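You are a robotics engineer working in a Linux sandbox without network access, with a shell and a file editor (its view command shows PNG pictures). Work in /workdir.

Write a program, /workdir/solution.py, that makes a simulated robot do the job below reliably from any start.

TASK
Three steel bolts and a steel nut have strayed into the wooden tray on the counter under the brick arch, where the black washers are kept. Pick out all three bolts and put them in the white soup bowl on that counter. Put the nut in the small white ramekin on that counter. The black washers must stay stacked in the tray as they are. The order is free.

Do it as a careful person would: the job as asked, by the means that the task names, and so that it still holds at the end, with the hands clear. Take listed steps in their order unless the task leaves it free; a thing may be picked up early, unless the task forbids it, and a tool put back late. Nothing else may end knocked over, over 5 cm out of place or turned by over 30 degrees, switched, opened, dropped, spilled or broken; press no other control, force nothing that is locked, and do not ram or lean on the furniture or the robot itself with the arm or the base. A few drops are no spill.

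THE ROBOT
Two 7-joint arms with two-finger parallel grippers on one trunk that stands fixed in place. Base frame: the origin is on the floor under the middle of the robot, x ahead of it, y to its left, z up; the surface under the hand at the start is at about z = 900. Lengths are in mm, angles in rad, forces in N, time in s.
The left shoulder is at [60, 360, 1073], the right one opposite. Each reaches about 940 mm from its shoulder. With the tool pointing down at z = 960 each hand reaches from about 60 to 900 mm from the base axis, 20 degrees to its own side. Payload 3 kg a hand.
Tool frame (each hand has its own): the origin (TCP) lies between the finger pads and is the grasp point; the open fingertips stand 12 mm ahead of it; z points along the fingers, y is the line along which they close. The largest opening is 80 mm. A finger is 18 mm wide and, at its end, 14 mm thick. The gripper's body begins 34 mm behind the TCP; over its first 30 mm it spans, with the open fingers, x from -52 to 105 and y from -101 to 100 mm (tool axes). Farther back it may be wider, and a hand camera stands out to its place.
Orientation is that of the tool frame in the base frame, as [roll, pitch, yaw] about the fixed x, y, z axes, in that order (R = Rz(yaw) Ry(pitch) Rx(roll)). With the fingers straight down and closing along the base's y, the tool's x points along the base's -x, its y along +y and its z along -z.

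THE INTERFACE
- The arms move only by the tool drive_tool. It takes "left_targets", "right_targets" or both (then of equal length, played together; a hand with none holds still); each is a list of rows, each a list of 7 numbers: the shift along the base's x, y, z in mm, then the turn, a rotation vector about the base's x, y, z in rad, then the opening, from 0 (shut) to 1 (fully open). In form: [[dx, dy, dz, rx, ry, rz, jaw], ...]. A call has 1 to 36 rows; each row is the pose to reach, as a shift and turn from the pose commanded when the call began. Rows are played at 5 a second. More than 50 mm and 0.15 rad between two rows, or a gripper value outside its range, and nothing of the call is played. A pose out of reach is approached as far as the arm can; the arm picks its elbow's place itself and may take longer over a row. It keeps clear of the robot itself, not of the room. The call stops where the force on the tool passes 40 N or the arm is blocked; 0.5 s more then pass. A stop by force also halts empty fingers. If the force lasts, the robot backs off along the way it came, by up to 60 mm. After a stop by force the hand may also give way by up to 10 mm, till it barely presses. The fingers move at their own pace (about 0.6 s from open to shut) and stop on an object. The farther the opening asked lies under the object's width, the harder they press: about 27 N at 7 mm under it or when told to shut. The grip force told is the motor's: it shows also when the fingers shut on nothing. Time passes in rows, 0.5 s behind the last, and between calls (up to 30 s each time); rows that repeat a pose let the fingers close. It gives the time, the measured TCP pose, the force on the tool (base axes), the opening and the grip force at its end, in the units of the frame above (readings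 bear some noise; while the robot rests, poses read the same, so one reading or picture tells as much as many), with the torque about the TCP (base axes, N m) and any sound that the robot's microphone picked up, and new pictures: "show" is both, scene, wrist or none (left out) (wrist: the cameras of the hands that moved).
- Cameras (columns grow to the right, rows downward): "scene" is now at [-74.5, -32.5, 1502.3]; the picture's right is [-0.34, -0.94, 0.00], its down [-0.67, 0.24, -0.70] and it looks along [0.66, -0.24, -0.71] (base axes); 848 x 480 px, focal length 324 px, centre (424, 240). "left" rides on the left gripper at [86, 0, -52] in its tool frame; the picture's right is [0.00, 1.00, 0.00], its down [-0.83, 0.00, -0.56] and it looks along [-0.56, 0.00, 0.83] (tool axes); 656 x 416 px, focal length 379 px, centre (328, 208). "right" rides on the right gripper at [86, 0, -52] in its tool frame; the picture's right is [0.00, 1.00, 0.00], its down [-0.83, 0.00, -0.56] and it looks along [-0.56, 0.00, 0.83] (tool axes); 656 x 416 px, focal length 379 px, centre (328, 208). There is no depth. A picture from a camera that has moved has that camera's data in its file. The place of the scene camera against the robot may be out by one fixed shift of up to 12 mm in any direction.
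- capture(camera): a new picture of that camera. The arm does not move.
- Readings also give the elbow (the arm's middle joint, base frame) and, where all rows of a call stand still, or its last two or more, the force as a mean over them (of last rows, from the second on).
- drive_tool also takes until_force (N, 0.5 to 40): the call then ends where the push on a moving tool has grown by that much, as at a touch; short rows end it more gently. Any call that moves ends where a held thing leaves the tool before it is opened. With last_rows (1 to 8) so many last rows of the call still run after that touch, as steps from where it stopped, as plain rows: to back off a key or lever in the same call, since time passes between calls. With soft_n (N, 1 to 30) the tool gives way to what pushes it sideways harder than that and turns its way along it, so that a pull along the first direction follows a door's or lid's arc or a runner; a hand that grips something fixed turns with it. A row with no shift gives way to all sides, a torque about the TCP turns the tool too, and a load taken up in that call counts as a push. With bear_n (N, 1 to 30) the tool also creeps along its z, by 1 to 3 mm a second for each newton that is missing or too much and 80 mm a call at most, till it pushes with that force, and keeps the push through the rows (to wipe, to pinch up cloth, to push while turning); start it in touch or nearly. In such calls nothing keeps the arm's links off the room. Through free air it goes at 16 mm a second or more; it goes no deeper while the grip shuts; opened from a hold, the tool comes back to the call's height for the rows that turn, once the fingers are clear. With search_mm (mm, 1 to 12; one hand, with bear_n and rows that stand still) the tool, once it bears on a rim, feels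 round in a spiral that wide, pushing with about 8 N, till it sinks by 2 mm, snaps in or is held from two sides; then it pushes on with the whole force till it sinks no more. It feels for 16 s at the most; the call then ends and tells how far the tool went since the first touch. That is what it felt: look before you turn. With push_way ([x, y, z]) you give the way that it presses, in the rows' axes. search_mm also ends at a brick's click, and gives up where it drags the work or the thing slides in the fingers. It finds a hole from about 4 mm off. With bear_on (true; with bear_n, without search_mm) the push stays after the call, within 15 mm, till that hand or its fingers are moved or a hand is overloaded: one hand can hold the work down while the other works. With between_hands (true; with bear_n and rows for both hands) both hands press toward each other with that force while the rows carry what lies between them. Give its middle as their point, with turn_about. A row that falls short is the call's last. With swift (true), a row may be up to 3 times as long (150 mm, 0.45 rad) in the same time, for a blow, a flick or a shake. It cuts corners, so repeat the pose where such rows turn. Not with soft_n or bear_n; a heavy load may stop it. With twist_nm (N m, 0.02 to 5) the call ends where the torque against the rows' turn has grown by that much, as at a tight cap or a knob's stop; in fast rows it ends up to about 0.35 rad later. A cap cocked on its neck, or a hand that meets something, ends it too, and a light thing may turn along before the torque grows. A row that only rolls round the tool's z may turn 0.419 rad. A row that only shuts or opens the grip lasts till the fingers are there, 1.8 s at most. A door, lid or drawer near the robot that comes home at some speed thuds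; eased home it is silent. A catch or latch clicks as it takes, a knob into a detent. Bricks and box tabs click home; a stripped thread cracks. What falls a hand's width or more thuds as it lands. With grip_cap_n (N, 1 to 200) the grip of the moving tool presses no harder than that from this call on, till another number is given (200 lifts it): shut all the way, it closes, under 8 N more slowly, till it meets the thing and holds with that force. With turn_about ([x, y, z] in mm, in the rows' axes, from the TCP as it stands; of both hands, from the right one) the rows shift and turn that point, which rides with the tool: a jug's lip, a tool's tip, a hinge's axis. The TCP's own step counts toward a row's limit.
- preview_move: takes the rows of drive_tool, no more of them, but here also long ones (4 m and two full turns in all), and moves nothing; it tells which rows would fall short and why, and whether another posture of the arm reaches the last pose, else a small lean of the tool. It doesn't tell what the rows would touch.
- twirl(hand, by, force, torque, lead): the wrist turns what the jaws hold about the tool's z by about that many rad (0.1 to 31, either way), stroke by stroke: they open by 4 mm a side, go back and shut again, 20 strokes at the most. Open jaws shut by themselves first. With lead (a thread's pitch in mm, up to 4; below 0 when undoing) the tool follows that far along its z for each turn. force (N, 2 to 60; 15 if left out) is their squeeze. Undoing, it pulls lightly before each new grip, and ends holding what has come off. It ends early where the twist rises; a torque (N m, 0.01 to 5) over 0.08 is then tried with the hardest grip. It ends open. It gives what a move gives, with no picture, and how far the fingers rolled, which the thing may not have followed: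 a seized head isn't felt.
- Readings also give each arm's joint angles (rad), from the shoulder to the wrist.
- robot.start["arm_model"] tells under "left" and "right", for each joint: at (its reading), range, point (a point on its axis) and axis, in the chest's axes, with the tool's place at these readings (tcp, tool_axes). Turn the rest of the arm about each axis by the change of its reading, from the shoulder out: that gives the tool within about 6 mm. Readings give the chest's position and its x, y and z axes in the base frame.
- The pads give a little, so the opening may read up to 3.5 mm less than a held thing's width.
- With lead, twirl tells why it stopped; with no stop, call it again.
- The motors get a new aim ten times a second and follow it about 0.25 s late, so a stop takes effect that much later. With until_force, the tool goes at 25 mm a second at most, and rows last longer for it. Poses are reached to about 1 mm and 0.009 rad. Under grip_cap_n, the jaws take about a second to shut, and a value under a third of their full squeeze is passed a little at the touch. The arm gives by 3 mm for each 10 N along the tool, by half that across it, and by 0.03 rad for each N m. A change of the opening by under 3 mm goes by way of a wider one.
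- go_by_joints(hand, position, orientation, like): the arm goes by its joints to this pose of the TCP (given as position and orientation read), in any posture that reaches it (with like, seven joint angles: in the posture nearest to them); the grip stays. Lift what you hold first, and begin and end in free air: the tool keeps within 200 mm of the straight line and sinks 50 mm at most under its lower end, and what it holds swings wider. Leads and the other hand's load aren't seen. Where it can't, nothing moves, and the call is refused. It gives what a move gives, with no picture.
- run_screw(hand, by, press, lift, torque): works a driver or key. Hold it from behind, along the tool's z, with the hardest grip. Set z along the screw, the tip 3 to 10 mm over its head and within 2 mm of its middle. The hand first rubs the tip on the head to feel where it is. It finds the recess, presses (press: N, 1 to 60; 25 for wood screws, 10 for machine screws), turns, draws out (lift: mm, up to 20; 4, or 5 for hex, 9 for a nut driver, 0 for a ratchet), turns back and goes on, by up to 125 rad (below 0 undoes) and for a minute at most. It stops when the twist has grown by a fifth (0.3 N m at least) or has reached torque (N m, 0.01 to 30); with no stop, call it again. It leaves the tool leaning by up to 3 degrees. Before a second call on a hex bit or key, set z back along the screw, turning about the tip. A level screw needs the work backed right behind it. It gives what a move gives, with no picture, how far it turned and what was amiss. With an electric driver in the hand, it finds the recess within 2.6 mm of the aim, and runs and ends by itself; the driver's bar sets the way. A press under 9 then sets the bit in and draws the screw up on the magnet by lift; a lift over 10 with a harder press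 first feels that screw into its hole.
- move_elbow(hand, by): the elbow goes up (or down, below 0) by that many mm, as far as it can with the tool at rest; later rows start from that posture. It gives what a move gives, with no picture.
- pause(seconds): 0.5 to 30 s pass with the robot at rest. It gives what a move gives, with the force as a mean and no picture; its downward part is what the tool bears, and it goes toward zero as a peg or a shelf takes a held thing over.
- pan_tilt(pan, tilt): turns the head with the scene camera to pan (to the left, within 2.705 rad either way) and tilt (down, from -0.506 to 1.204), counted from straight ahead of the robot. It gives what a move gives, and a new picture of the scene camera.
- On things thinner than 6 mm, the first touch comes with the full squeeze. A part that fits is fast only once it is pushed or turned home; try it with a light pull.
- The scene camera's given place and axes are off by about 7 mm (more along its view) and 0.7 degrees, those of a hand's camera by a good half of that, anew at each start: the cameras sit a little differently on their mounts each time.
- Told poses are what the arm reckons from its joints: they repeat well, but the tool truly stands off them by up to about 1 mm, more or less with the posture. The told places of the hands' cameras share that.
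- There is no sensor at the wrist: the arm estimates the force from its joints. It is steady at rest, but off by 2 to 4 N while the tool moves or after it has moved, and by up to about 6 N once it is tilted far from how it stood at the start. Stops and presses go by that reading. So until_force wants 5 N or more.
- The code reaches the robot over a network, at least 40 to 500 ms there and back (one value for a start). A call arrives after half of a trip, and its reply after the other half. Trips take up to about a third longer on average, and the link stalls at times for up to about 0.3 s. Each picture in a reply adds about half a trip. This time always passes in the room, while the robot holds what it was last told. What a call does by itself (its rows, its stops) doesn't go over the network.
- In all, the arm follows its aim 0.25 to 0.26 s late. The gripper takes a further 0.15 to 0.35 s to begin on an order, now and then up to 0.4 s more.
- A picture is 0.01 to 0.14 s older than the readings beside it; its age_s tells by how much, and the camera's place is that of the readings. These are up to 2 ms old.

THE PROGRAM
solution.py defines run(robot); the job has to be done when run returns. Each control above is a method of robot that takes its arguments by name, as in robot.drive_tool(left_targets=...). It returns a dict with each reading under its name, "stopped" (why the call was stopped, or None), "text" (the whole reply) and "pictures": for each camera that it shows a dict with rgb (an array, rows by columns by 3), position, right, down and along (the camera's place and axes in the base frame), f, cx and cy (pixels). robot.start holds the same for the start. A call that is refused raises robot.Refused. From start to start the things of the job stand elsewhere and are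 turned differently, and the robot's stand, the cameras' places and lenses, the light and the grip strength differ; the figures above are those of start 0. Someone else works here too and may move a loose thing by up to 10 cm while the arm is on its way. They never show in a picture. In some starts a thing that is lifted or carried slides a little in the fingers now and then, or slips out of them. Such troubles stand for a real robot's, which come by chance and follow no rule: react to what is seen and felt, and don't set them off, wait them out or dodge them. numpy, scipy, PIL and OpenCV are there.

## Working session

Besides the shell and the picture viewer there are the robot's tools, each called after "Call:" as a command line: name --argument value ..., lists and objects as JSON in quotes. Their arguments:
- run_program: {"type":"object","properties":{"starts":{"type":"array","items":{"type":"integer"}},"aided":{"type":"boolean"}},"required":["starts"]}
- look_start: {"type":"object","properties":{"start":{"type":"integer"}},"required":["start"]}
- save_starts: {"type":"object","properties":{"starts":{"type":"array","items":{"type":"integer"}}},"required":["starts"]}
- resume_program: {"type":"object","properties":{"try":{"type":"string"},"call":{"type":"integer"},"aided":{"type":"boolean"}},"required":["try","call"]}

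Start 0 reads:
time_s: 0.0
left_position: [498.3, 165.1, 1165.3]
left_orientation: [3.141, 0.002, 3.14]
left_ft_force: [0.0, 0.0, 0.0]
left_wrist_torque: [0.0, 0.0, 0.0]
left_width: 80.1
left_finger_force: 0.0
left_joint angles: [0.271, -0.258, 0.134, 2.108, 0.035, 1.288, 0.389]
left_elbow: [55.0, 350.1, 1398.9]
right_position: [526.8, -272.9, 1258.1]
right_orientation: [3.138, 0.0, -3.141]
right_ft_force: [0.0, 0.0, 0.0]
right_wrist_torque: [0.0, 0.0, 0.0]
right_width: 80.1
right_finger_force: 0.1
right_joint angles: [0.094, -0.258, 0.075, 1.873, 0.023, 1.527, 0.168]
right_elbow: [59.1, -354.1, 1400.1]
chest position: [-0.1, 0.1, 1073.0]
chest axes: [[1.0, 0.0, 0.0], [0.0, 1.0, 0.0], [0.0, 0.0, 1.0]]
head pan, tilt: [-0.349, 0.791]
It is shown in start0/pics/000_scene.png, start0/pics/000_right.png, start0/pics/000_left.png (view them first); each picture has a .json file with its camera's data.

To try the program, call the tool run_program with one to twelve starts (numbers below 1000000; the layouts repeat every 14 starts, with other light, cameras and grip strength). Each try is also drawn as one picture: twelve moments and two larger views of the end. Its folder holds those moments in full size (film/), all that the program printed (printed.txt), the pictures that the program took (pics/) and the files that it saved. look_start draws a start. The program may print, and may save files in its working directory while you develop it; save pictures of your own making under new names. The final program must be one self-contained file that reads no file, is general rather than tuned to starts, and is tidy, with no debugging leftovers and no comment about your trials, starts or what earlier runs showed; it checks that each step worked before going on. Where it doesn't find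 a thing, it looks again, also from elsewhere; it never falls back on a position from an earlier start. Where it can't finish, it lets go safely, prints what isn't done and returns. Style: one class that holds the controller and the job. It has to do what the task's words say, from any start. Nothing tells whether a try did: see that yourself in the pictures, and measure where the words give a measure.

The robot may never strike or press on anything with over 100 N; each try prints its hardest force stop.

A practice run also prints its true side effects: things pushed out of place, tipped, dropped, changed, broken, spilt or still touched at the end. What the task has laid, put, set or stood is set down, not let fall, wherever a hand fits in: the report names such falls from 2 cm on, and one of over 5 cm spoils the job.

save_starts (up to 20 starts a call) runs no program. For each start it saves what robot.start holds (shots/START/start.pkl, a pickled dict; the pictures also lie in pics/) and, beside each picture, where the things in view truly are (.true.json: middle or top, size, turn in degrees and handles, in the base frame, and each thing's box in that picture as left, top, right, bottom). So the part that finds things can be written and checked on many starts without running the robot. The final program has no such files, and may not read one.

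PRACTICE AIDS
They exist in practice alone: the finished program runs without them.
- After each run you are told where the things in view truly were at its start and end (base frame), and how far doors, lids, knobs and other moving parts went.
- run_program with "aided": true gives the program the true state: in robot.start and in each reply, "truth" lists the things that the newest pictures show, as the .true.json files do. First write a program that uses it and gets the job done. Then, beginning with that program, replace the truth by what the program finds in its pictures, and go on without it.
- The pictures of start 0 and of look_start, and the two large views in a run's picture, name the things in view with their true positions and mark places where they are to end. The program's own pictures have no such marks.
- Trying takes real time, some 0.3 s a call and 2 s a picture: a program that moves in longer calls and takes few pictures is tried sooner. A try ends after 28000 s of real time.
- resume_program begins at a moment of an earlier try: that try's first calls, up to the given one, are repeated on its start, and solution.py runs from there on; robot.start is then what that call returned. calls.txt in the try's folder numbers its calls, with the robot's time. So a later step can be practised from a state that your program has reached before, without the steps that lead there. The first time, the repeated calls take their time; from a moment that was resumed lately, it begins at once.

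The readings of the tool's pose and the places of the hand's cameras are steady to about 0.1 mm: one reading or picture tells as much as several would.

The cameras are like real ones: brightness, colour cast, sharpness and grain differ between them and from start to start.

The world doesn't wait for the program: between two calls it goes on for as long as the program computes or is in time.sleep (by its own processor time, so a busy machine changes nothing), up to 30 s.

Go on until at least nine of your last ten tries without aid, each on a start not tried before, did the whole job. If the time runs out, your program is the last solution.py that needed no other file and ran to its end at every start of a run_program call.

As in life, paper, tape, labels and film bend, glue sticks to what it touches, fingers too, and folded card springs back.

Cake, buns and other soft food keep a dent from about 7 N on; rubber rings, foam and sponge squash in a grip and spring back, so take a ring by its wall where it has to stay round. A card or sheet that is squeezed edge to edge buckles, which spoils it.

```bash
cd /workdir && ls -laR . | head -50 && cat start0/pics/*.json && nproc && free -g && python3 -c "import cv2, scipy, numpy; print(cv2.__version__, scipy.__version__, numpy.__version__)"; pip list 2>/dev/null
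```

```text
.:
total 16
drwxr-xr-x  4 agent agent 4096 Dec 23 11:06 .
drwxr-xr-x 22 root  root  4096 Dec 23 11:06 ..
drwxr-xr-x  2 agent agent 4096 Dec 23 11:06 pics
drwxr-xr-x  3 agent agent 4096 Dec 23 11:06 start0

./pics:
total 8
drwxr-xr-x 2 agent agent 4096 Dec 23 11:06 .
drwxr-xr-x 4 agent agent 4096 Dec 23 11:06 ..

./start0:
total 12
drwxr-xr-x 3 agent agent 4096 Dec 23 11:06 .
drwxr-xr-x 4 agent agent 4096 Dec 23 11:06 ..
drwxr-xr-x 2 agent agent 4096 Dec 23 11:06 pics

./start0/pics:
total 1532
drwxr-xr-x 2 agent agent   4096 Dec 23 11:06 .
drwxr-xr-x 3 agent agent   4096 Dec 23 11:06 ..
-rw-r--r-- 1 agent agent    192 Jan  1  1970 000_left.json
-rw-r--r-- 1 agent agent 379146 Jan  1  1970 000_left.png
-rw-r--r-- 1 agent agent    194 Jan  1  1970 000_right.json
-rw-r--r-- 1 agent agent 487524 Jan  1  1970 000_right.png
-rw-r--r-- 1 agent agent    194 Jan  1  1970 000_scene.json
-rw-r--r-- 1 agent agent 672929 Jan  1  1970 000_scene.png
{"position": [412.2, 165.5, 1217.2], "right": [0.001, 1.0, -0.0012], "down": [0.8258, -0.0002, 0.564], "along": [0.564, -0.0016, -0.8258], "f": 379.0, "cx": 328.0, "cy": 208.0, "age_s": 0.039}{"position": [439.6, -273.3, 1310.5], "right": [0.0001, 1.0, 0.0019], "down": [0.8272, -0.0012, 0.5619], "along": [0.5619, 0.0015, -0.8272], "f": 379.0, "cx": 328.0, "cy": 208.0, "age_s": 0.031}{"position": [-74.5, -32.5, 1502.3], "right": [-0.3413, -0.9399, 0.0], "down": [-0.6685, 0.2428, -0.703], "along": [0.6608, -0.24, -0.7112], "f": 324.1, "cx": 424.0, "cy": 240.0, "age_s": 0.023}2
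               total        used        free      shared  buff/cache   available
Mem:               3           0           3           0           0           3
Swap:              0           0           0
4.12.0 1.16.1 2.3.5
```

View /workdir/start0/pics/000_scene.png

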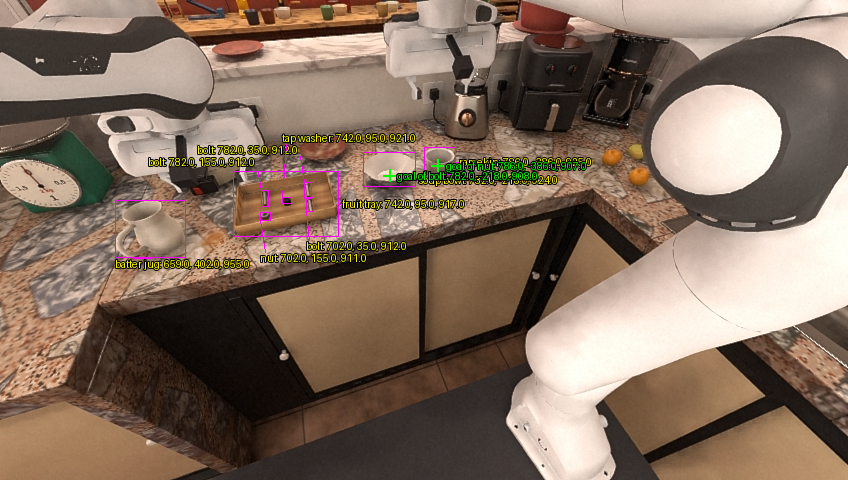

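View /workdir/start0/pics/000_right.png

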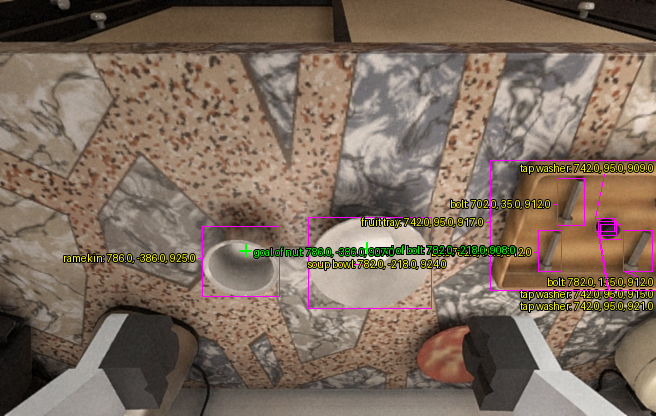

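View /workdir/start0/pics/000_left.png

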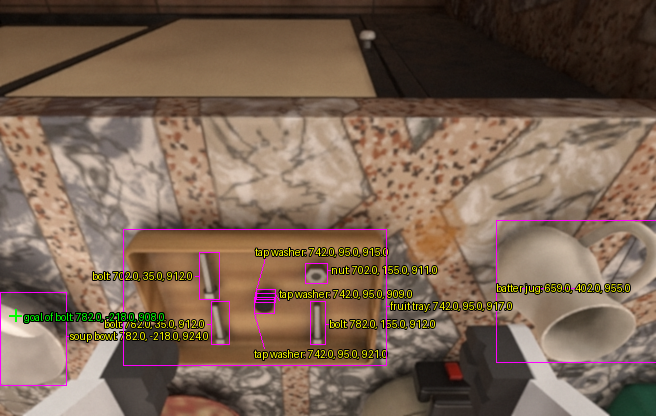

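Call:
save_starts --starts '[0,1,2,3,4,5,6,7,8,9,10,11,12,13,14,15,16,17,18,19]'

```text
shots/0: start.pkl, pics/000_scene.true.json, pics/000_right.true.json, pics/000_left.true.json
shots/1: start.pkl, pics/000_scene.true.json, pics/000_right.true.json, pics/000_left.true.json
shots/2: start.pkl, pics/000_scene.true.json, pics/000_right.true.json, pics/000_left.true.json
shots/3: start.pkl, pics/000_scene.true.json, pics/000_right.true.json, pics/000_left.true.json
shots/4: start.pkl, pics/000_scene.true.json, pics/000_right.true.json, pics/000_left.true.json
shots/5: start.pkl, pics/000_scene.true.json, pics/000_right.true.json, pics/000_left.true.json
shots/6: start.pkl, pics/000_scene.true.json, pics/000_right.true.json, pics/000_left.true.json
shots/7: start.pkl, pics/000_scene.true.json, pics/000_right.true.json, pics/000_left.true.json
shots/8: start.pkl, pics/000_scene.true.json, pics/000_right.true.json, pics/000_left.true.json
shots/9: start.pkl, pics/000_scene.true.json, pics/000_right.true.json, pics/000_left.true.json
shots/10: start.pkl, pics/000_scene.true.json, pics/000_right.true.json, pics/000_left.true.json
shots/11: start.pkl, pics/000_scene.true.json, pics/000_right.true.json, pics/000_left.true.json
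shots/12: start.pkl, pics/000_scene.true.json, pics/000_right.true.json, pics/000_left.true.json
shots/13: start.pkl, pics/000_scene.true.json, pics/000_right.true.json, pics/000_left.true.json
shots/14: start.pkl, pics/000_scene.true.json, pics/000_right.true.json, pics/000_left.true.json
shots/15: start.pkl, pics/000_scene.true.json, pics/000_right.true.json, pics/000_left.true.json
shots/16: start.pkl, pics/000_scene.true.json, pics/000_right.true.json, pics/000_left.true.json
shots/17: start.pkl, pics/000_scene.true.json, pics/000_right.true.json, pics/000_left.true.json
shots/18: start.pkl, pics/000_scene.true.json, pics/000_right.true.json, pics/000_left.true.json
shots/19: start.pkl, pics/000_scene.true.json, pics/000_right.true.json, pics/000_left.true.json
```

```bash
cd /workdir && ls shots/0 shots/0/pics && cat shots/0/pics/000_scene.true.json && python3 -c "
import pickle
d=pickle.load(open('shots/0/start.pkl','rb'))
for k,v in d.items():
    if k=='pictures':
        for c,p in v.items(): print(c,{a:(b if a!='rgb' else b.shape) for a,b in p.items()})
    else: print(k,repr(v))
"
```

```text
shots/0:
pics
start.pkl

shots/0/pics:
000_left.json
000_left.png
000_left.true.json
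000_right.json
000_right.png
000_right.true.json
000_scene.json
000_scene.png
000_scene.true.json
{"time_s": 0.0, "things": [{"name": "bolt", "centre": [782.0, 155.0, 912.0], "size": [60.0, 18.0, 16.0], "yaw": 180.0, "tilt": 4, "foot_top_z": [903.0, 922.0], "box": [261, 190, 268, 206]}, {"name": "soup bowl", "centre": [782.0, -218.0, 924.0], "size": [160.0, 152.0, 48.0], "yaw": 160.0, "tilt": 0, "foot_top_z": [900.0, 948.0], "box": [363, 152, 415, 186]}, {"name": "bolt", "centre": [702.0, 35.0, 912.0], "size": [60.0, 18.0, 16.0], "yaw": 180.0, "tilt": 4, "foot_top_z": [903.0, 922.0], "box": [306, 197, 313, 211]}, {"name": "bolt", "centre": [782.0, 35.0, 912.0], "size": [60.0, 18.0, 16.0], "yaw": 180.0, "tilt": 4, "foot_top_z": [903.0, 922.0], "box": [304, 182, 311, 198]}, {"name": "nut", "centre": [702.0, 155.0, 911.0], "size": [21.0, 24.0, 10.0], "yaw": -180.0, "tilt": 0, "foot_top_z": [906.0, 916.0], "box": [260, 212, 270, 220]}, {"name": "ramekin", "centre": [786.0, -386.0, 925.0], "size": [100.0, 95.0, 50.0], "yaw": 95.0, "tilt": 0, "foot_top_z": [900.0, 950.0], "box": [424, 147, 455, 174]}, {"name": "tap washer", "centre": [742.0, 95.0, 909.0], "size": [22.0, 22.0, 6.0], "yaw": -180.0, "tilt": 0, "foot_top_z": [906.0, 912.0]}, {"name": "tap washer", "centre": [742.0, 95.0, 915.0], "size": [22.0, 22.0, 6.0], "yaw": 180.0, "tilt": 0, "foot_top_z": [912.0, 918.0]}, {"name": "tap washer", "centre": [742.0, 95.0, 921.0], "size": [22.0, 22.0, 6.0], "yaw": 180.0, "tilt": 0, "foot_top_z": [918.0, 924.0], "box": [282, 197, 291, 203]}, {"name": "batter jug", "centre": [659.0, 402.0, 955.0], "size": [141.0, 93.0, 111.0], "yaw": 150.0, "tilt": 0, "foot_top_z": [900.0, 1011.0], "handles": [[604.0, 434.0, 970.0]], "box": [115, 200, 185, 257]}, {"name": "fruit tray", "centre": [742.0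, 95.0, 917.0], "size": [190.0, 260.0, 35.0], "yaw": -180.0, "tilt": 0, "foot_top_z": [900.0, 935.0], "box": [233, 171, 338, 236]}]}stopped None
text 'time_s: 0.0\nleft_position: [498.3, 165.1, 1165.3]\nleft_orientation: [3.141, 0.002, 3.14]\nleft_ft_force: [0.0, 0.0, 0.0]\nleft_wrist_torque: [0.0, 0.0, 0.0]\nleft_width: 80.1\nleft_finger_force: 0.0\nleft_joint angles: [0.271, -0.258, 0.134, 2.108, 0.035, 1.288, 0.389]\nleft_elbow: [55.0, 350.1, 1398.9]\nright_position: [526.8, -272.9, 1258.1]\nright_orientation: [3.138, 0.0, -3.141]\nright_ft_force: [0.0, 0.0, 0.0]\nright_wrist_torque: [0.0, 0.0, 0.0]\nright_width: 80.1\nright_finger_force: 0.1\nright_joint angles: [0.094, -0.258, 0.075, 1.873, 0.023, 1.527, 0.168]\nright_elbow: [59.1, -354.1, 1400.1]\nchest position: [-0.1, 0.1, 1073.0]\nchest axes: [[1.0, 0.0, 0.0], [0.0, 1.0, 0.0], [0.0, 0.0, 1.0]]\nhead pan, tilt: [-0.349, 0.791]'
time_s 0.0
left_position [498.3, 165.1, 1165.3]
left_orientation [3.141, 0.002, 3.14]
left_ft_force [0.0, 0.0, 0.0]
left_wrist_torque [0.0, 0.0, 0.0]
left_width 80.1
left_finger_force 0.0
left_joint angles [0.271, -0.258, 0.134, 2.108, 0.035, 1.288, 0.389]
left_elbow [55.0, 350.1, 1398.9]
right_position [526.8, -272.9, 1258.1]
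right_orientation [3.138, 0.0, -3.141]
right_ft_force [0.0, 0.0, 0.0]
right_wrist_torque [0.0, 0.0, 0.0]
right_width 80.1
right_finger_force 0.1
right_joint angles [0.094, -0.258, 0.075, 1.873, 0.023, 1.527, 0.168]
right_elbow [59.1, -354.1, 1400.1]
chest position [-0.1, 0.1, 1073.0]
chest axes [[1.0, 0.0, 0.0], [0.0, 1.0, 0.0], [0.0, 0.0, 1.0]]
head pan, tilt [-0.349, 0.791]
scene {'position': array([ -74.5,  -32.5, 1502.3]), 'right': array([-0.3413, -0.9399,  0.    ]), 'down': array([-0.6685,  0.2428, -0.703 ]), 'along': array([ 0.6608, -0.24  , -0.7112]), 'f': 324.1, 'cx': 424.0, 'cy': 240.0, 'age_s': 0.023, 'rgb': (480, 848, 3)}
right {'position': array([ 439.6, -273.3, 1310.5]), 'right': array([1.0e-04, 1.0e+00, 1.9e-03]), 'down': array([ 0.8272, -0.0012,  0.5619]), 'along': array([ 0.5619,  0.0015, -0.8272]), 'f': 379.0, 'cx': 328.0, 'cy': 208.0, 'age_s': 0.031, 'rgb': (416, 656, 3)}
left {'position': array([ 412.2,  165.5, 1217.2]), 'right': array([ 0.001 ,  1.    , -0.0012]), 'down': array([ 8.258e-01, -2.000e-04,  5.640e-01]), 'along': array([ 0.564 , -0.0016, -0.8258]), 'f': 379.0, 'cx': 328.0, 'cy': 208.0, 'age_s': 0.039, 'rgb': (416, 656, 3)}
arm_model {'left': {'at': [0.26983, -0.25848, 0.13422, 2.10853, 0.03438, 1.28805, 0.38851], 'range': [[-2.86234, 2.86234], [-1.72788, 1.72788], [-2.86234, 2.86234], [0.10472, 3.03687], [-2.86234, 2.86234], [-0.57596, 3.12414], [-3.64774, 2.07694]], 'point': [[60.0, 360.0, 0.0], [60.0, 360.0, 0.0], [-17.9, 381.5, 305.5], [55.4, 349.8, 326.4], [416.7, 198.2, 299.0], [416.7, 198.2, 299.0], [498.3, 164.8, 192.2]], 'axis': [[0.0, 0.0, -1.0], [0.2665, 0.9638, 0.0], [0.2464, -0.0681, -0.9668], [0.3889, 0.9207, 0.0342], [-0.8887, 0.365, 0.2776], [0.3803, 0.9249, 0.0011], [-0.0018, -0.0005, 1.0]], 'slides': [False, False, False,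 False, False, False, False], 'tcp': [498.4, 164.9, 92.2], 'tool_axes': [[-1.0, 0.0016, -0.0018], [0.0016, 1.0, 0.0005], [0.0018, 0.0005, -1.0]]}, 'right': {'at': [0.09442, -0.25744, 0.07557, 1.87187, 0.02286, 1.52646, 0.1672], 'range': [[-2.86234, 2.86234], [-1.72788, 1.72788], [-2.86234, 2.86234], [0.10472, 3.03687], [-2.86234, 2.86234], [-0.57596, 3.12414], [-3.64774, 2.07694]], 'point': [[60.0, -360.0, 0.0], [60.0, -360.0, 0.0], [-20.1, -367.6, 305.6], [58.5, -353.9, 326.5], [440.2, -288.1, 391.9], [440.2, -288.1, 391.9], [526.9, -273.1, 284.9]], 'axis': [[0.0, 0.0, 1.0], [-0.0942, 0.9956, 0.0], [-0.2535, -0.024, 0.967], [-0.1667, 0.9858, -0.0192], [0.9852, 0.1657, -0.0443], [-0.1657, 0.9862, 0.0036], [-0.0005, 0.0035, -1.0]], 'slides': [False, False, False, False, False, False, False], 'tcp': [526.8, -272.8, 184.9], 'tool_axes': [[-1.0, 0.0007, 0.0006], [0.0007, 1.0, 0.0035], [-0.0005, 0.0035, -1.0]]}}
```

```bash
cd /workdir && mkdir -p dbg && python3 -c "
import pickle, numpy as np, cv2
for g in range(4):
    ims=[]
    for s in range(g*4,g*4+4):
        d=pickle.load(open(f'shots/{s}/start.pkl','rb'))
        im=np.ascontiguousarray(d['pictures']['scene']['rgb'][:,:,::-1])
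        cv2.putText(im,str(s),(10,30),0,1,(0,255,0),2)
        ims.append(im)
    cv2.imwrite(f'dbg/sc{g}.png',np.vstack([np.hstack(ims[:2]),np.hstack(ims[2:])]))
"
```

```text
(no output)
```

View /workdir/dbg/sc0.png

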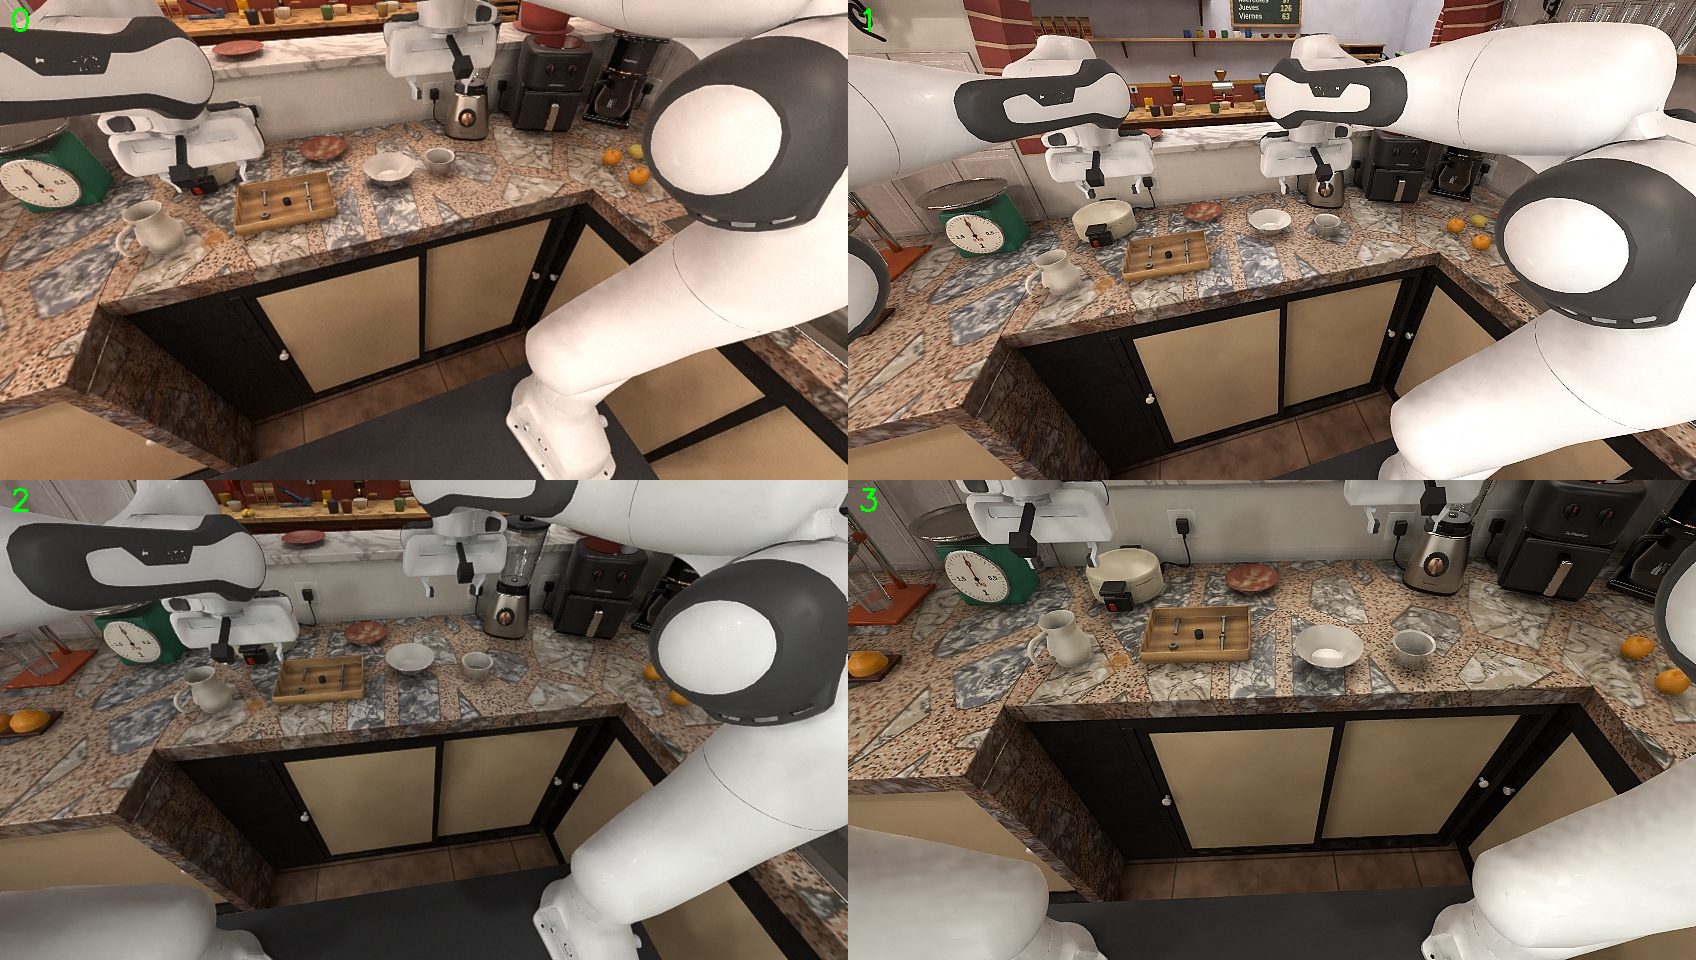

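View /workdir/dbg/sc1.png

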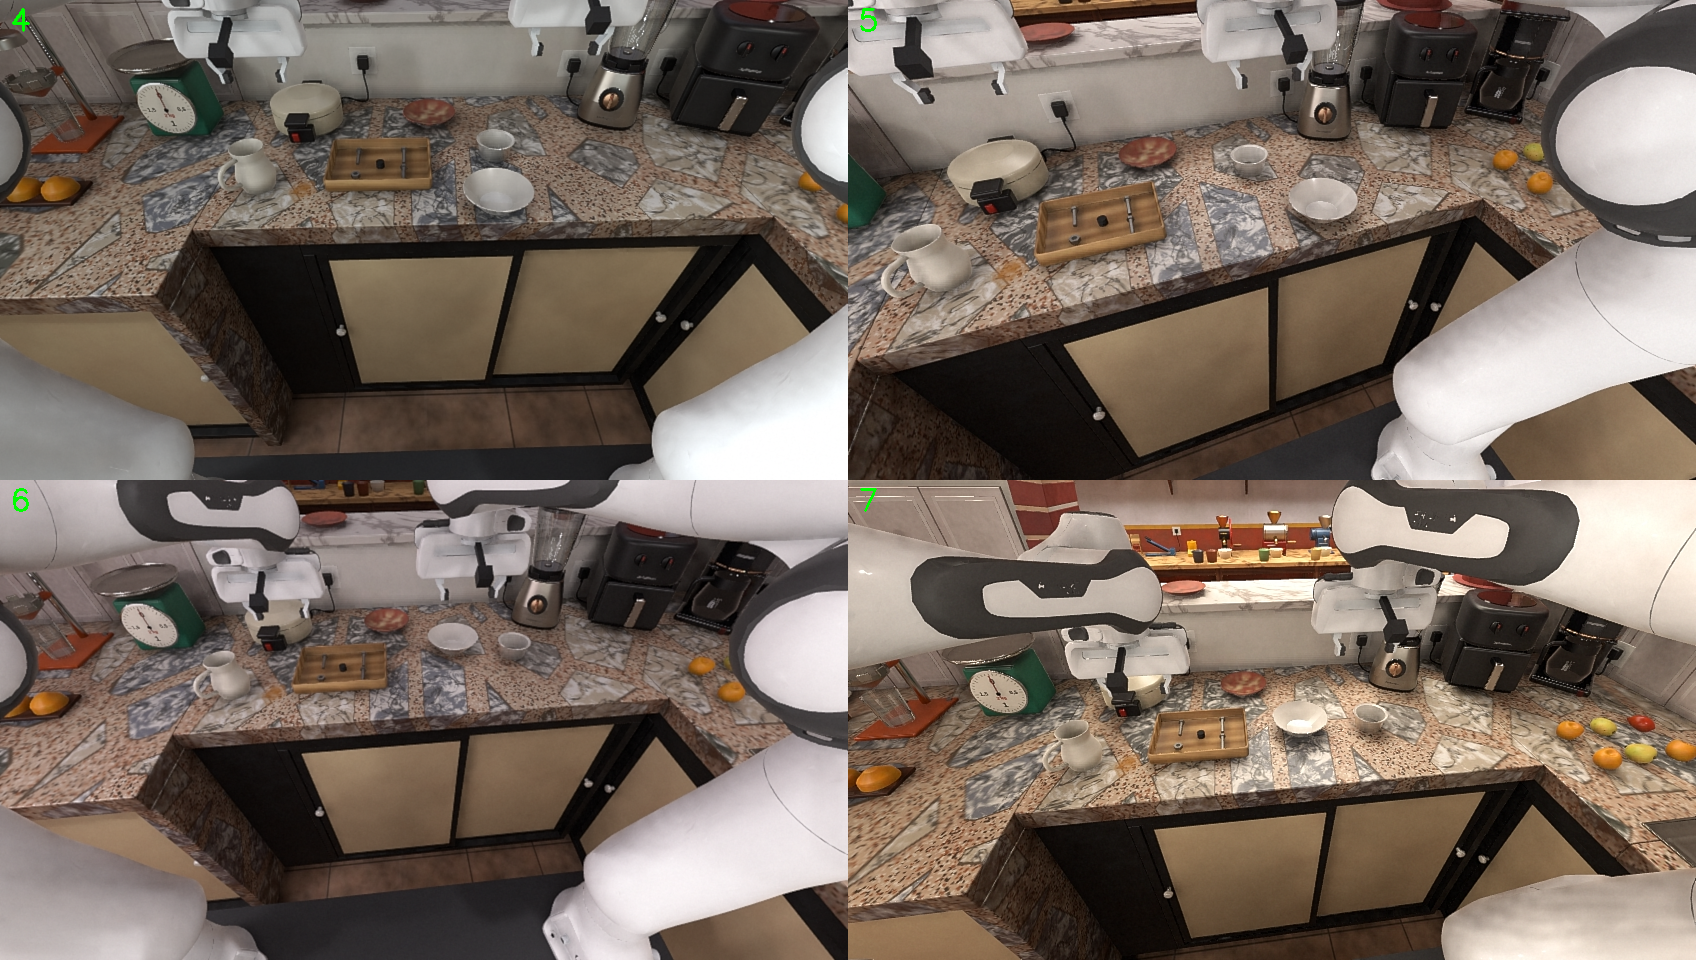

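View /workdir/dbg/sc2.png

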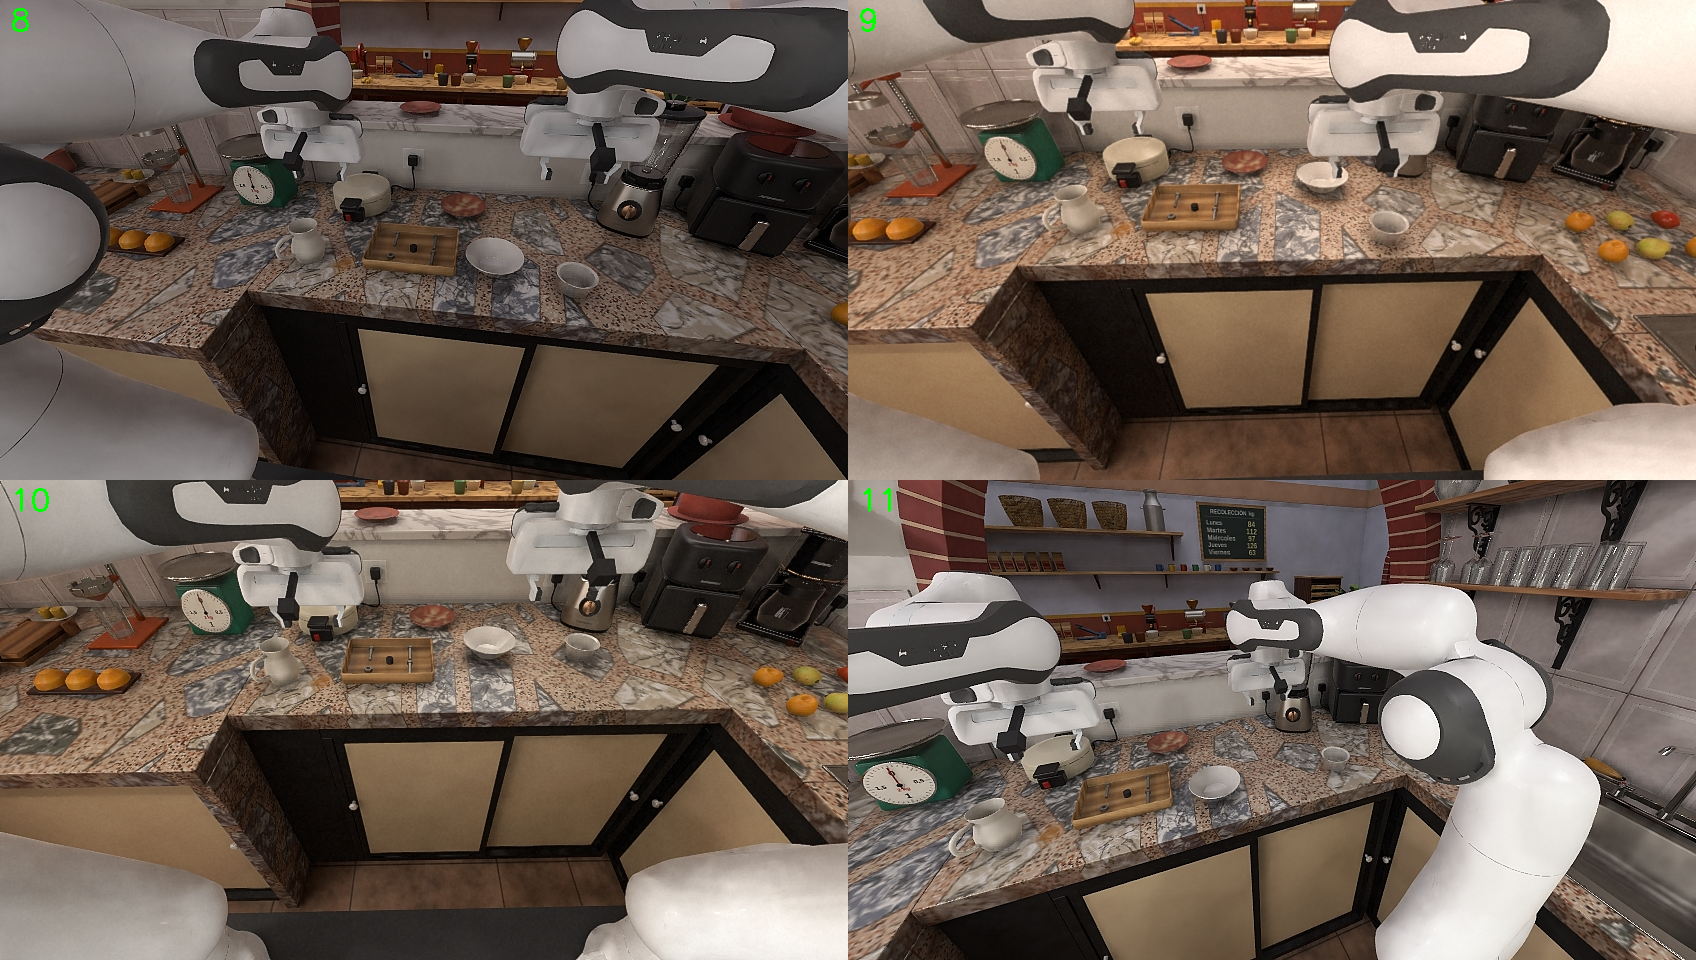

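View /workdir/dbg/sc3.png

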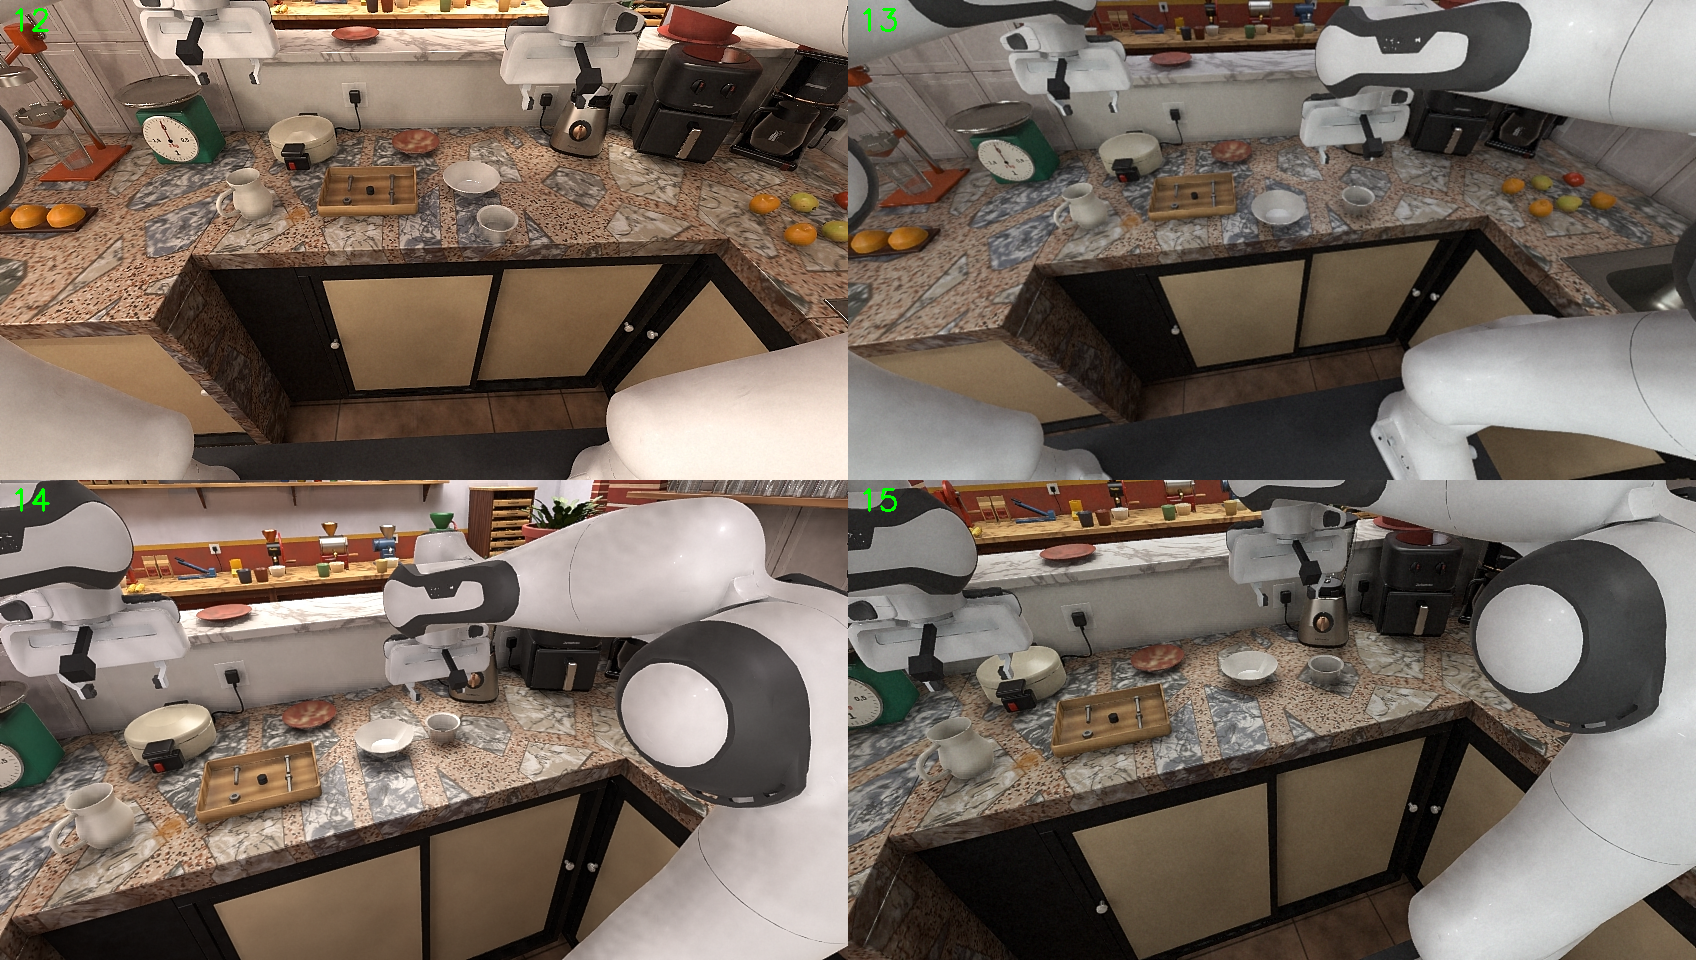

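```bash
cd /workdir && python3 -c "
import pickle, json
for s in range(20):
    d=pickle.load(open(f'shots/{s}/start.pkl','rb'))
    print('==',s,d['left_position'],d['right_position'],d['head pan, tilt'],d['chest position'], [p['f'] for p in d['pictures'].values()])
    seen={}
    for c in ['scene','left','right']:
        for t in json.load(open(f'shots/{s}/pics/000_{c}.true.json'))['things']:
            seen[(t['name'],tuple(t['centre']))]=t
    out=[]
    for k,t in sorted(seen.items()):
        if t['name']=='tap washer' and t['centre'][2]<918: continue
        out.append(f\"{t['name']} {[int(x) for x in t['centre']]} {[int(x) for x in t['size']] if t['name'] not in ('bolt','nut','tap washer') or s<3 else ''} {int(t['yaw'])}\")
    print('  '+'; '.join(out))
"
```

```text
== 0 [498.3, 165.1, 1165.3] [526.8, -272.9, 1258.1] [-0.349, 0.791] [-0.1, 0.1, 1073.0] [324.1, 379.0, 379.0]
  batter jug [659, 402, 955] [141, 93, 111] 150; bolt [702, 35, 912] [60, 18, 16] 180; bolt [782, 35, 912] [60, 18, 16] 180; bolt [782, 155, 912] [60, 18, 16] 180; fruit tray [742, 95, 917] [190, 260, 35] -180; nut [702, 155, 911] [21, 24, 10] -180; ramekin [786, -386, 925] [100, 95, 50] 95; soup bowl [782, -218, 924] [160, 152, 48] 160; tap washer [742, 95, 921] [22, 22, 6] 180
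== 1 [618.7, 153.7, 1231.6] [523.3, -266.8, 1232.6] [-0.271, 0.609] [0.1, -0.0, 1072.8] [301.2, 379.0, 379.0]
  batter jug [709, 402, 955] [141, 93, 111] 150; bolt [752, 35, 912] [60, 18, 16] 180; bolt [832, 35, 912] [60, 18, 16] 180; bolt [832, 155, 912] [60, 18, 16] 180; fruit tray [792, 95, 917] [190, 260, 35] 180; nut [752, 155, 911] [21, 24, 10] 180; ramekin [807, -481, 925] [100, 95, 50] 60; soup bowl [878, -280, 924] [160, 152, 48] 24; tap washer [792, 95, 921] [22, 22, 6] 180
== 2 [495.3, 251.5, 1166.3] [571.4, -161.6, 1244.9] [-0.129, 0.775] [-0.0, 0.1, 1073.0] [310.4, 379.0, 379.0]
  batter jug [659, 502, 955] [141, 93, 111] 150; bolt [702, 135, 912] [60, 18, 16] 180; bolt [782, 135, 912] [60, 18, 16] 180; bolt [782, 255, 912] [60, 18, 16] 180; fruit tray [742, 195, 917] [190, 260, 35] 180; nut [702, 255, 911] [21, 24, 10] 180; ramekin [730, -296, 925] [100, 95, 50] 91; soup bowl [789, -87, 924] [160, 152, 48] -104; tap washer [742, 195, 921] [22, 22, 6] 180
== 3 [565.6, 313.9, 1199.6] [572.6, -246.2, 1240.9] [-0.058, 0.852] [-0.1, -0.0, 1073.1] [388.5, 379.0, 379.0]Traceback (most recent call last):
  File "<string>", line 13, in <module>
    out.append(f"{t['name']} {[int(x) for x in t['centre']]} {[int(x) for x in t['size']] if t['name'] not in ('bolt','nut','tap washer') or s<3 else ''} {int(t['yaw'])}")
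                                                                               ~^^^^^^^^
KeyError: 'size'
```

```bash
cd /workdir && cat > lst.py <<'E'
import pickle, json,sys
for s in range(int(sys.argv[1]),int(sys.argv[2])):
    d=pickle.load(open(f'shots/{s}/start.pkl','rb'))
    print('==',s,d['left_position'],d['right_position'],d['head pan, tilt'],d['chest position'], [p['f'] for p in d['pictures'].values()])
    seen={}
    for c in ['scene','left','right']:
        for t in json.load(open(f'shots/{s}/pics/000_{c}.true.json'))['things']:
            if 'size' not in t: 
                continue
            seen[(t['name'],tuple(t['centre']))]=t
    out=[]
    for k,t in sorted(seen.items()):
        if t['name']=='tap washer' and t['centre'][2]<918: continue
        out.append(f"{t['name'][-6:]} {[int(x) for x in t['centre'][:2]]} {[int(x) for x in t['size']] if t['name'] in ('ramekin','soup bowl') else ''} {int(t['yaw'])}")
    print('  '+'; '.join(out))
E
python3 lst.py 3 16; grep -o '{"name[^}]*}' shots/3/pics/*.true.json | grep -v size
```

```text
== 3 [565.6, 313.9, 1199.6] [572.6, -246.2, 1240.9] [-0.058, 0.852] [-0.1, -0.0, 1073.1] [388.5, 379.0, 379.0]
  er jug [659, 452]  150; bolt [702, 85]  180; bolt [782, 85]  180; bolt [782, 205]  180; t tray [742, 145]  -180; nut [702, 205]  -180; amekin [641, -364] [100, 95, 50] 75; p bowl [645, -167] [160, 152, 48] -129; washer [742, 145]  180
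== 4 [623.0, 277.5, 1217.3] [611.0, -249.0, 1258.4] [-0.04, 0.785] [-0.1, -0.1, 1073.0] [392.2, 379.0, 379.0]
  er jug [709, 402]  150; bolt [752, 35]  180; bolt [832, 35]  180; bolt [832, 155]  180; t tray [792, 95]  180; nut [752, 155]  180; amekin [847, -207] [100, 95, 50] 12; p bowl [642, -182] [160, 152, 48] -89; washer [792, 95]  180
== 5 [588.2, 189.1, 1267.8] [511.0, -244.4, 1258.7] [-0.34, 0.749] [0.0, 0.1, 1072.9] [389.1, 379.0, 379.0]
  er jug [609, 402]  150; bolt [652, 35]  180; bolt [732, 35]  180; bolt [732, 155]  180; t tray [692, 95]  180; nut [652, 155]  180; amekin [802, -291] [100, 95, 50] -122; p bowl [566, -395] [160, 152, 48] 110; washer [692, 95]  180
== 6 [600.4, 219.5, 1166.0] [533.4, -166.2, 1221.9] [-0.106, 0.792] [-0.0, 0.1, 1073.1] [329.6, 379.0, 379.0]
  er jug [659, 452]  150; bolt [702, 85]  180; bolt [782, 85]  180; bolt [782, 205]  180; t tray [742, 145]  180; nut [702, 205]  180; amekin [780, -382] [100, 95, 50] 88; p bowl [835, -199] [160, 152, 48] 89; washer [742, 145]  180
== 7 [509.7, 170.2, 1182.4] [470.7, -248.0, 1262.7] [-0.119, 0.639] [-0.1, 0.0, 1073.0] [333.9, 379.0, 379.0]
  er jug [609, 402]  150; bolt [652, 35]  180; bolt [732, 35]  180; bolt [732, 155]  180; t tray [692, 95]  180; nut [652, 155]  180; amekin [695, -399] [100, 95, 50] 17; p bowl [705, -191] [160, 152, 48] 73; washer [692, 95]  180
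== 8 [548.0, 317.1, 1211.1] [503.9, -179.3, 1261.0] [0.133, 0.646] [0.1, 0.1, 1073.0] [325.4, 379.0, 379.0]
  er jug [609, 452]  150; bolt [652, 85]  180; bolt [732, 85]  180; bolt [732, 205]  180; t tray [692, 145]  180; nut [652, 205]  180; amekin [601, -291] [100, 95, 50] -64; p bowl [657, -87] [160, 152, 48] -4; washer [692, 145]  180
== 9 [586.9, 271.1, 1238.4] [482.8, -181.8, 1197.8] [-0.021, 0.714] [-0.1, 0.2, 1072.7] [350.2, 379.0, 379.0]
  er jug [709, 502]  150; bolt [752, 135]  180; bolt [832, 135]  180; bolt [832, 255]  180; t tray [792, 195]  180; nut [752, 255]  180; amekin [661, -327] [100, 95, 50] -33; p bowl [917, -191] [160, 152, 48] 141; washer [792, 195]  180
== 10 [512.7, 202.3, 1192.8] [466.8, -231.2, 1261.1] [-0.023, 0.768] [0.0, -0.1, 1073.0] [346.7, 379.0, 379.0]
  er jug [709, 402]  150; bolt [752, 35]  180; bolt [832, 35]  180; bolt [832, 155]  180; t tray [792, 95]  180; nut [752, 155]  180; amekin [829, -484] [100, 95, 50] -138; p bowl [853, -208] [160, 152, 48] 98; washer [792, 95]  180
== 11 [497.8, 198.0, 1241.8] [612.9, -272.5, 1222.4] [-0.353, 0.478] [-0.0, -0.0, 1073.2] [292.3, 379.0, 379.0]
  er jug [659, 452]  150; bolt [702, 85]  180; bolt [782, 85]  180; bolt [782, 205]  180; t tray [742, 145]  180; nut [702, 205]  180; amekin [660, -542] [100, 95, 50] -94; p bowl [669, -116] [160, 152, 48] 70; washer [742, 145]  180
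== 12 [608.3, 304.0, 1267.3] [521.0, -269.5, 1250.0] [-0.063, 0.757] [0.1, -0.0, 1073.1] [352.3, 379.0, 379.0]
  er jug [659, 402]  150; bolt [702, 35]  180; bolt [782, 35]  180; bolt [782, 155]  180; t tray [742, 95]  -180; nut [702, 155]  -180; amekin [572, -224] [100, 95, 50] -172; p bowl [757, -188] [160, 152, 48] -87; washer [742, 95]  180
== 13 [631.2, 249.7, 1242.7] [464.7, -268.9, 1179.1] [-0.171, 0.789] [-0.1, 0.0, 1073.1] [294.5, 379.0, 379.0]
  er jug [659, 402]  150; bolt [702, 35]  180; bolt [782, 35]  180; bolt [782, 155]  180; t tray [742, 95]  180; nut [702, 155]  180; amekin [623, -404] [100, 95, 50] 130; p bowl [612, -156] [160, 152, 48] -12; washer [742, 95]  180
== 14 [573.2, 210.9, 1267.5] [574.3, -289.1, 1167.2] [-0.34, 0.541] [0.1, 0.0, 1073.0] [387.0, 379.0, 379.0]
  er jug [659, 402]  150; bolt [702, 35]  180; bolt [782, 35]  180; bolt [782, 155]  180; t tray [742, 95]  -180; nut [702, 155]  -180; amekin [786, -386] [100, 95, 50] 95; p bowl [782, -218] [160, 152, 48] 160; washer [742, 95]  180
== 15 [563.9, 237.1, 1196.7] [578.2, -278.3, 1249.7] [-0.321, 0.668] [-0.0, 0.1, 1073.0] [398.3, 379.0, 379.0]
  er jug [709, 402]  150; bolt [752, 35]  180; bolt [832, 35]  180; bolt [832, 155]  180; t tray [792, 95]  -180; nut [752, 155]  -180; amekin [807, -481] [100, 95, 50] 60; p bowl [878, -280] [160, 152, 48] 24; washer [792, 95]  180
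shots/3/pics/000_left.true.json:{"name": "wafer iron switch", "centre": [860.0, 382.0, 927.0], "handles": [[856.0, 382.0, 934.0]], "moves": "turns", "axis": [0.0, 1.0, 0.0], "pivot": [862.0, 382.0, 927.0], "now": -11.0, "shut_open": [-11.0, 11.0], "box": [374, 305, 389, 320]}
shots/3/pics/000_right.true.json:{"name": "wafer iron switch", "centre": [860.0, 382.0, 927.0], "handles": [[856.0, 382.0, 934.0]], "moves": "turns", "axis": [0.0, 1.0, 0.0], "pivot": [862.0, 382.0, 927.0], "now": -11.0, "shut_open": [-11.0, 11.0]}
shots/3/pics/000_scene.true.json:{"name": "wafer iron switch", "centre": [860.0, 382.0, 927.0], "handles": [[856.0, 382.0, 934.0]], "moves": "turns", "axis": [0.0, 1.0, 0.0], "pivot": [862.0, 382.0, 927.0], "now": -11.0, "shut_open": [-11.0, 11.0], "box": [261, 123, 270, 131]}
```

```bash
cd /workdir && python3 -c "
import pickle, numpy as np, cv2
for g,ss in enumerate([(1,5,8),(9,11,12)]):
    rows=[]
    for s in ss:
        d=pickle.load(open(f'shots/{s}/start.pkl','rb'))
        rows.append(np.hstack([d['pictures'][c]['rgb'][::-1,::-1,::-1] for c in ('left','right')]))
    cv2.imwrite(f'dbg/w{g}.png',np.vstack(rows))
"
```

```text
(no output)
```

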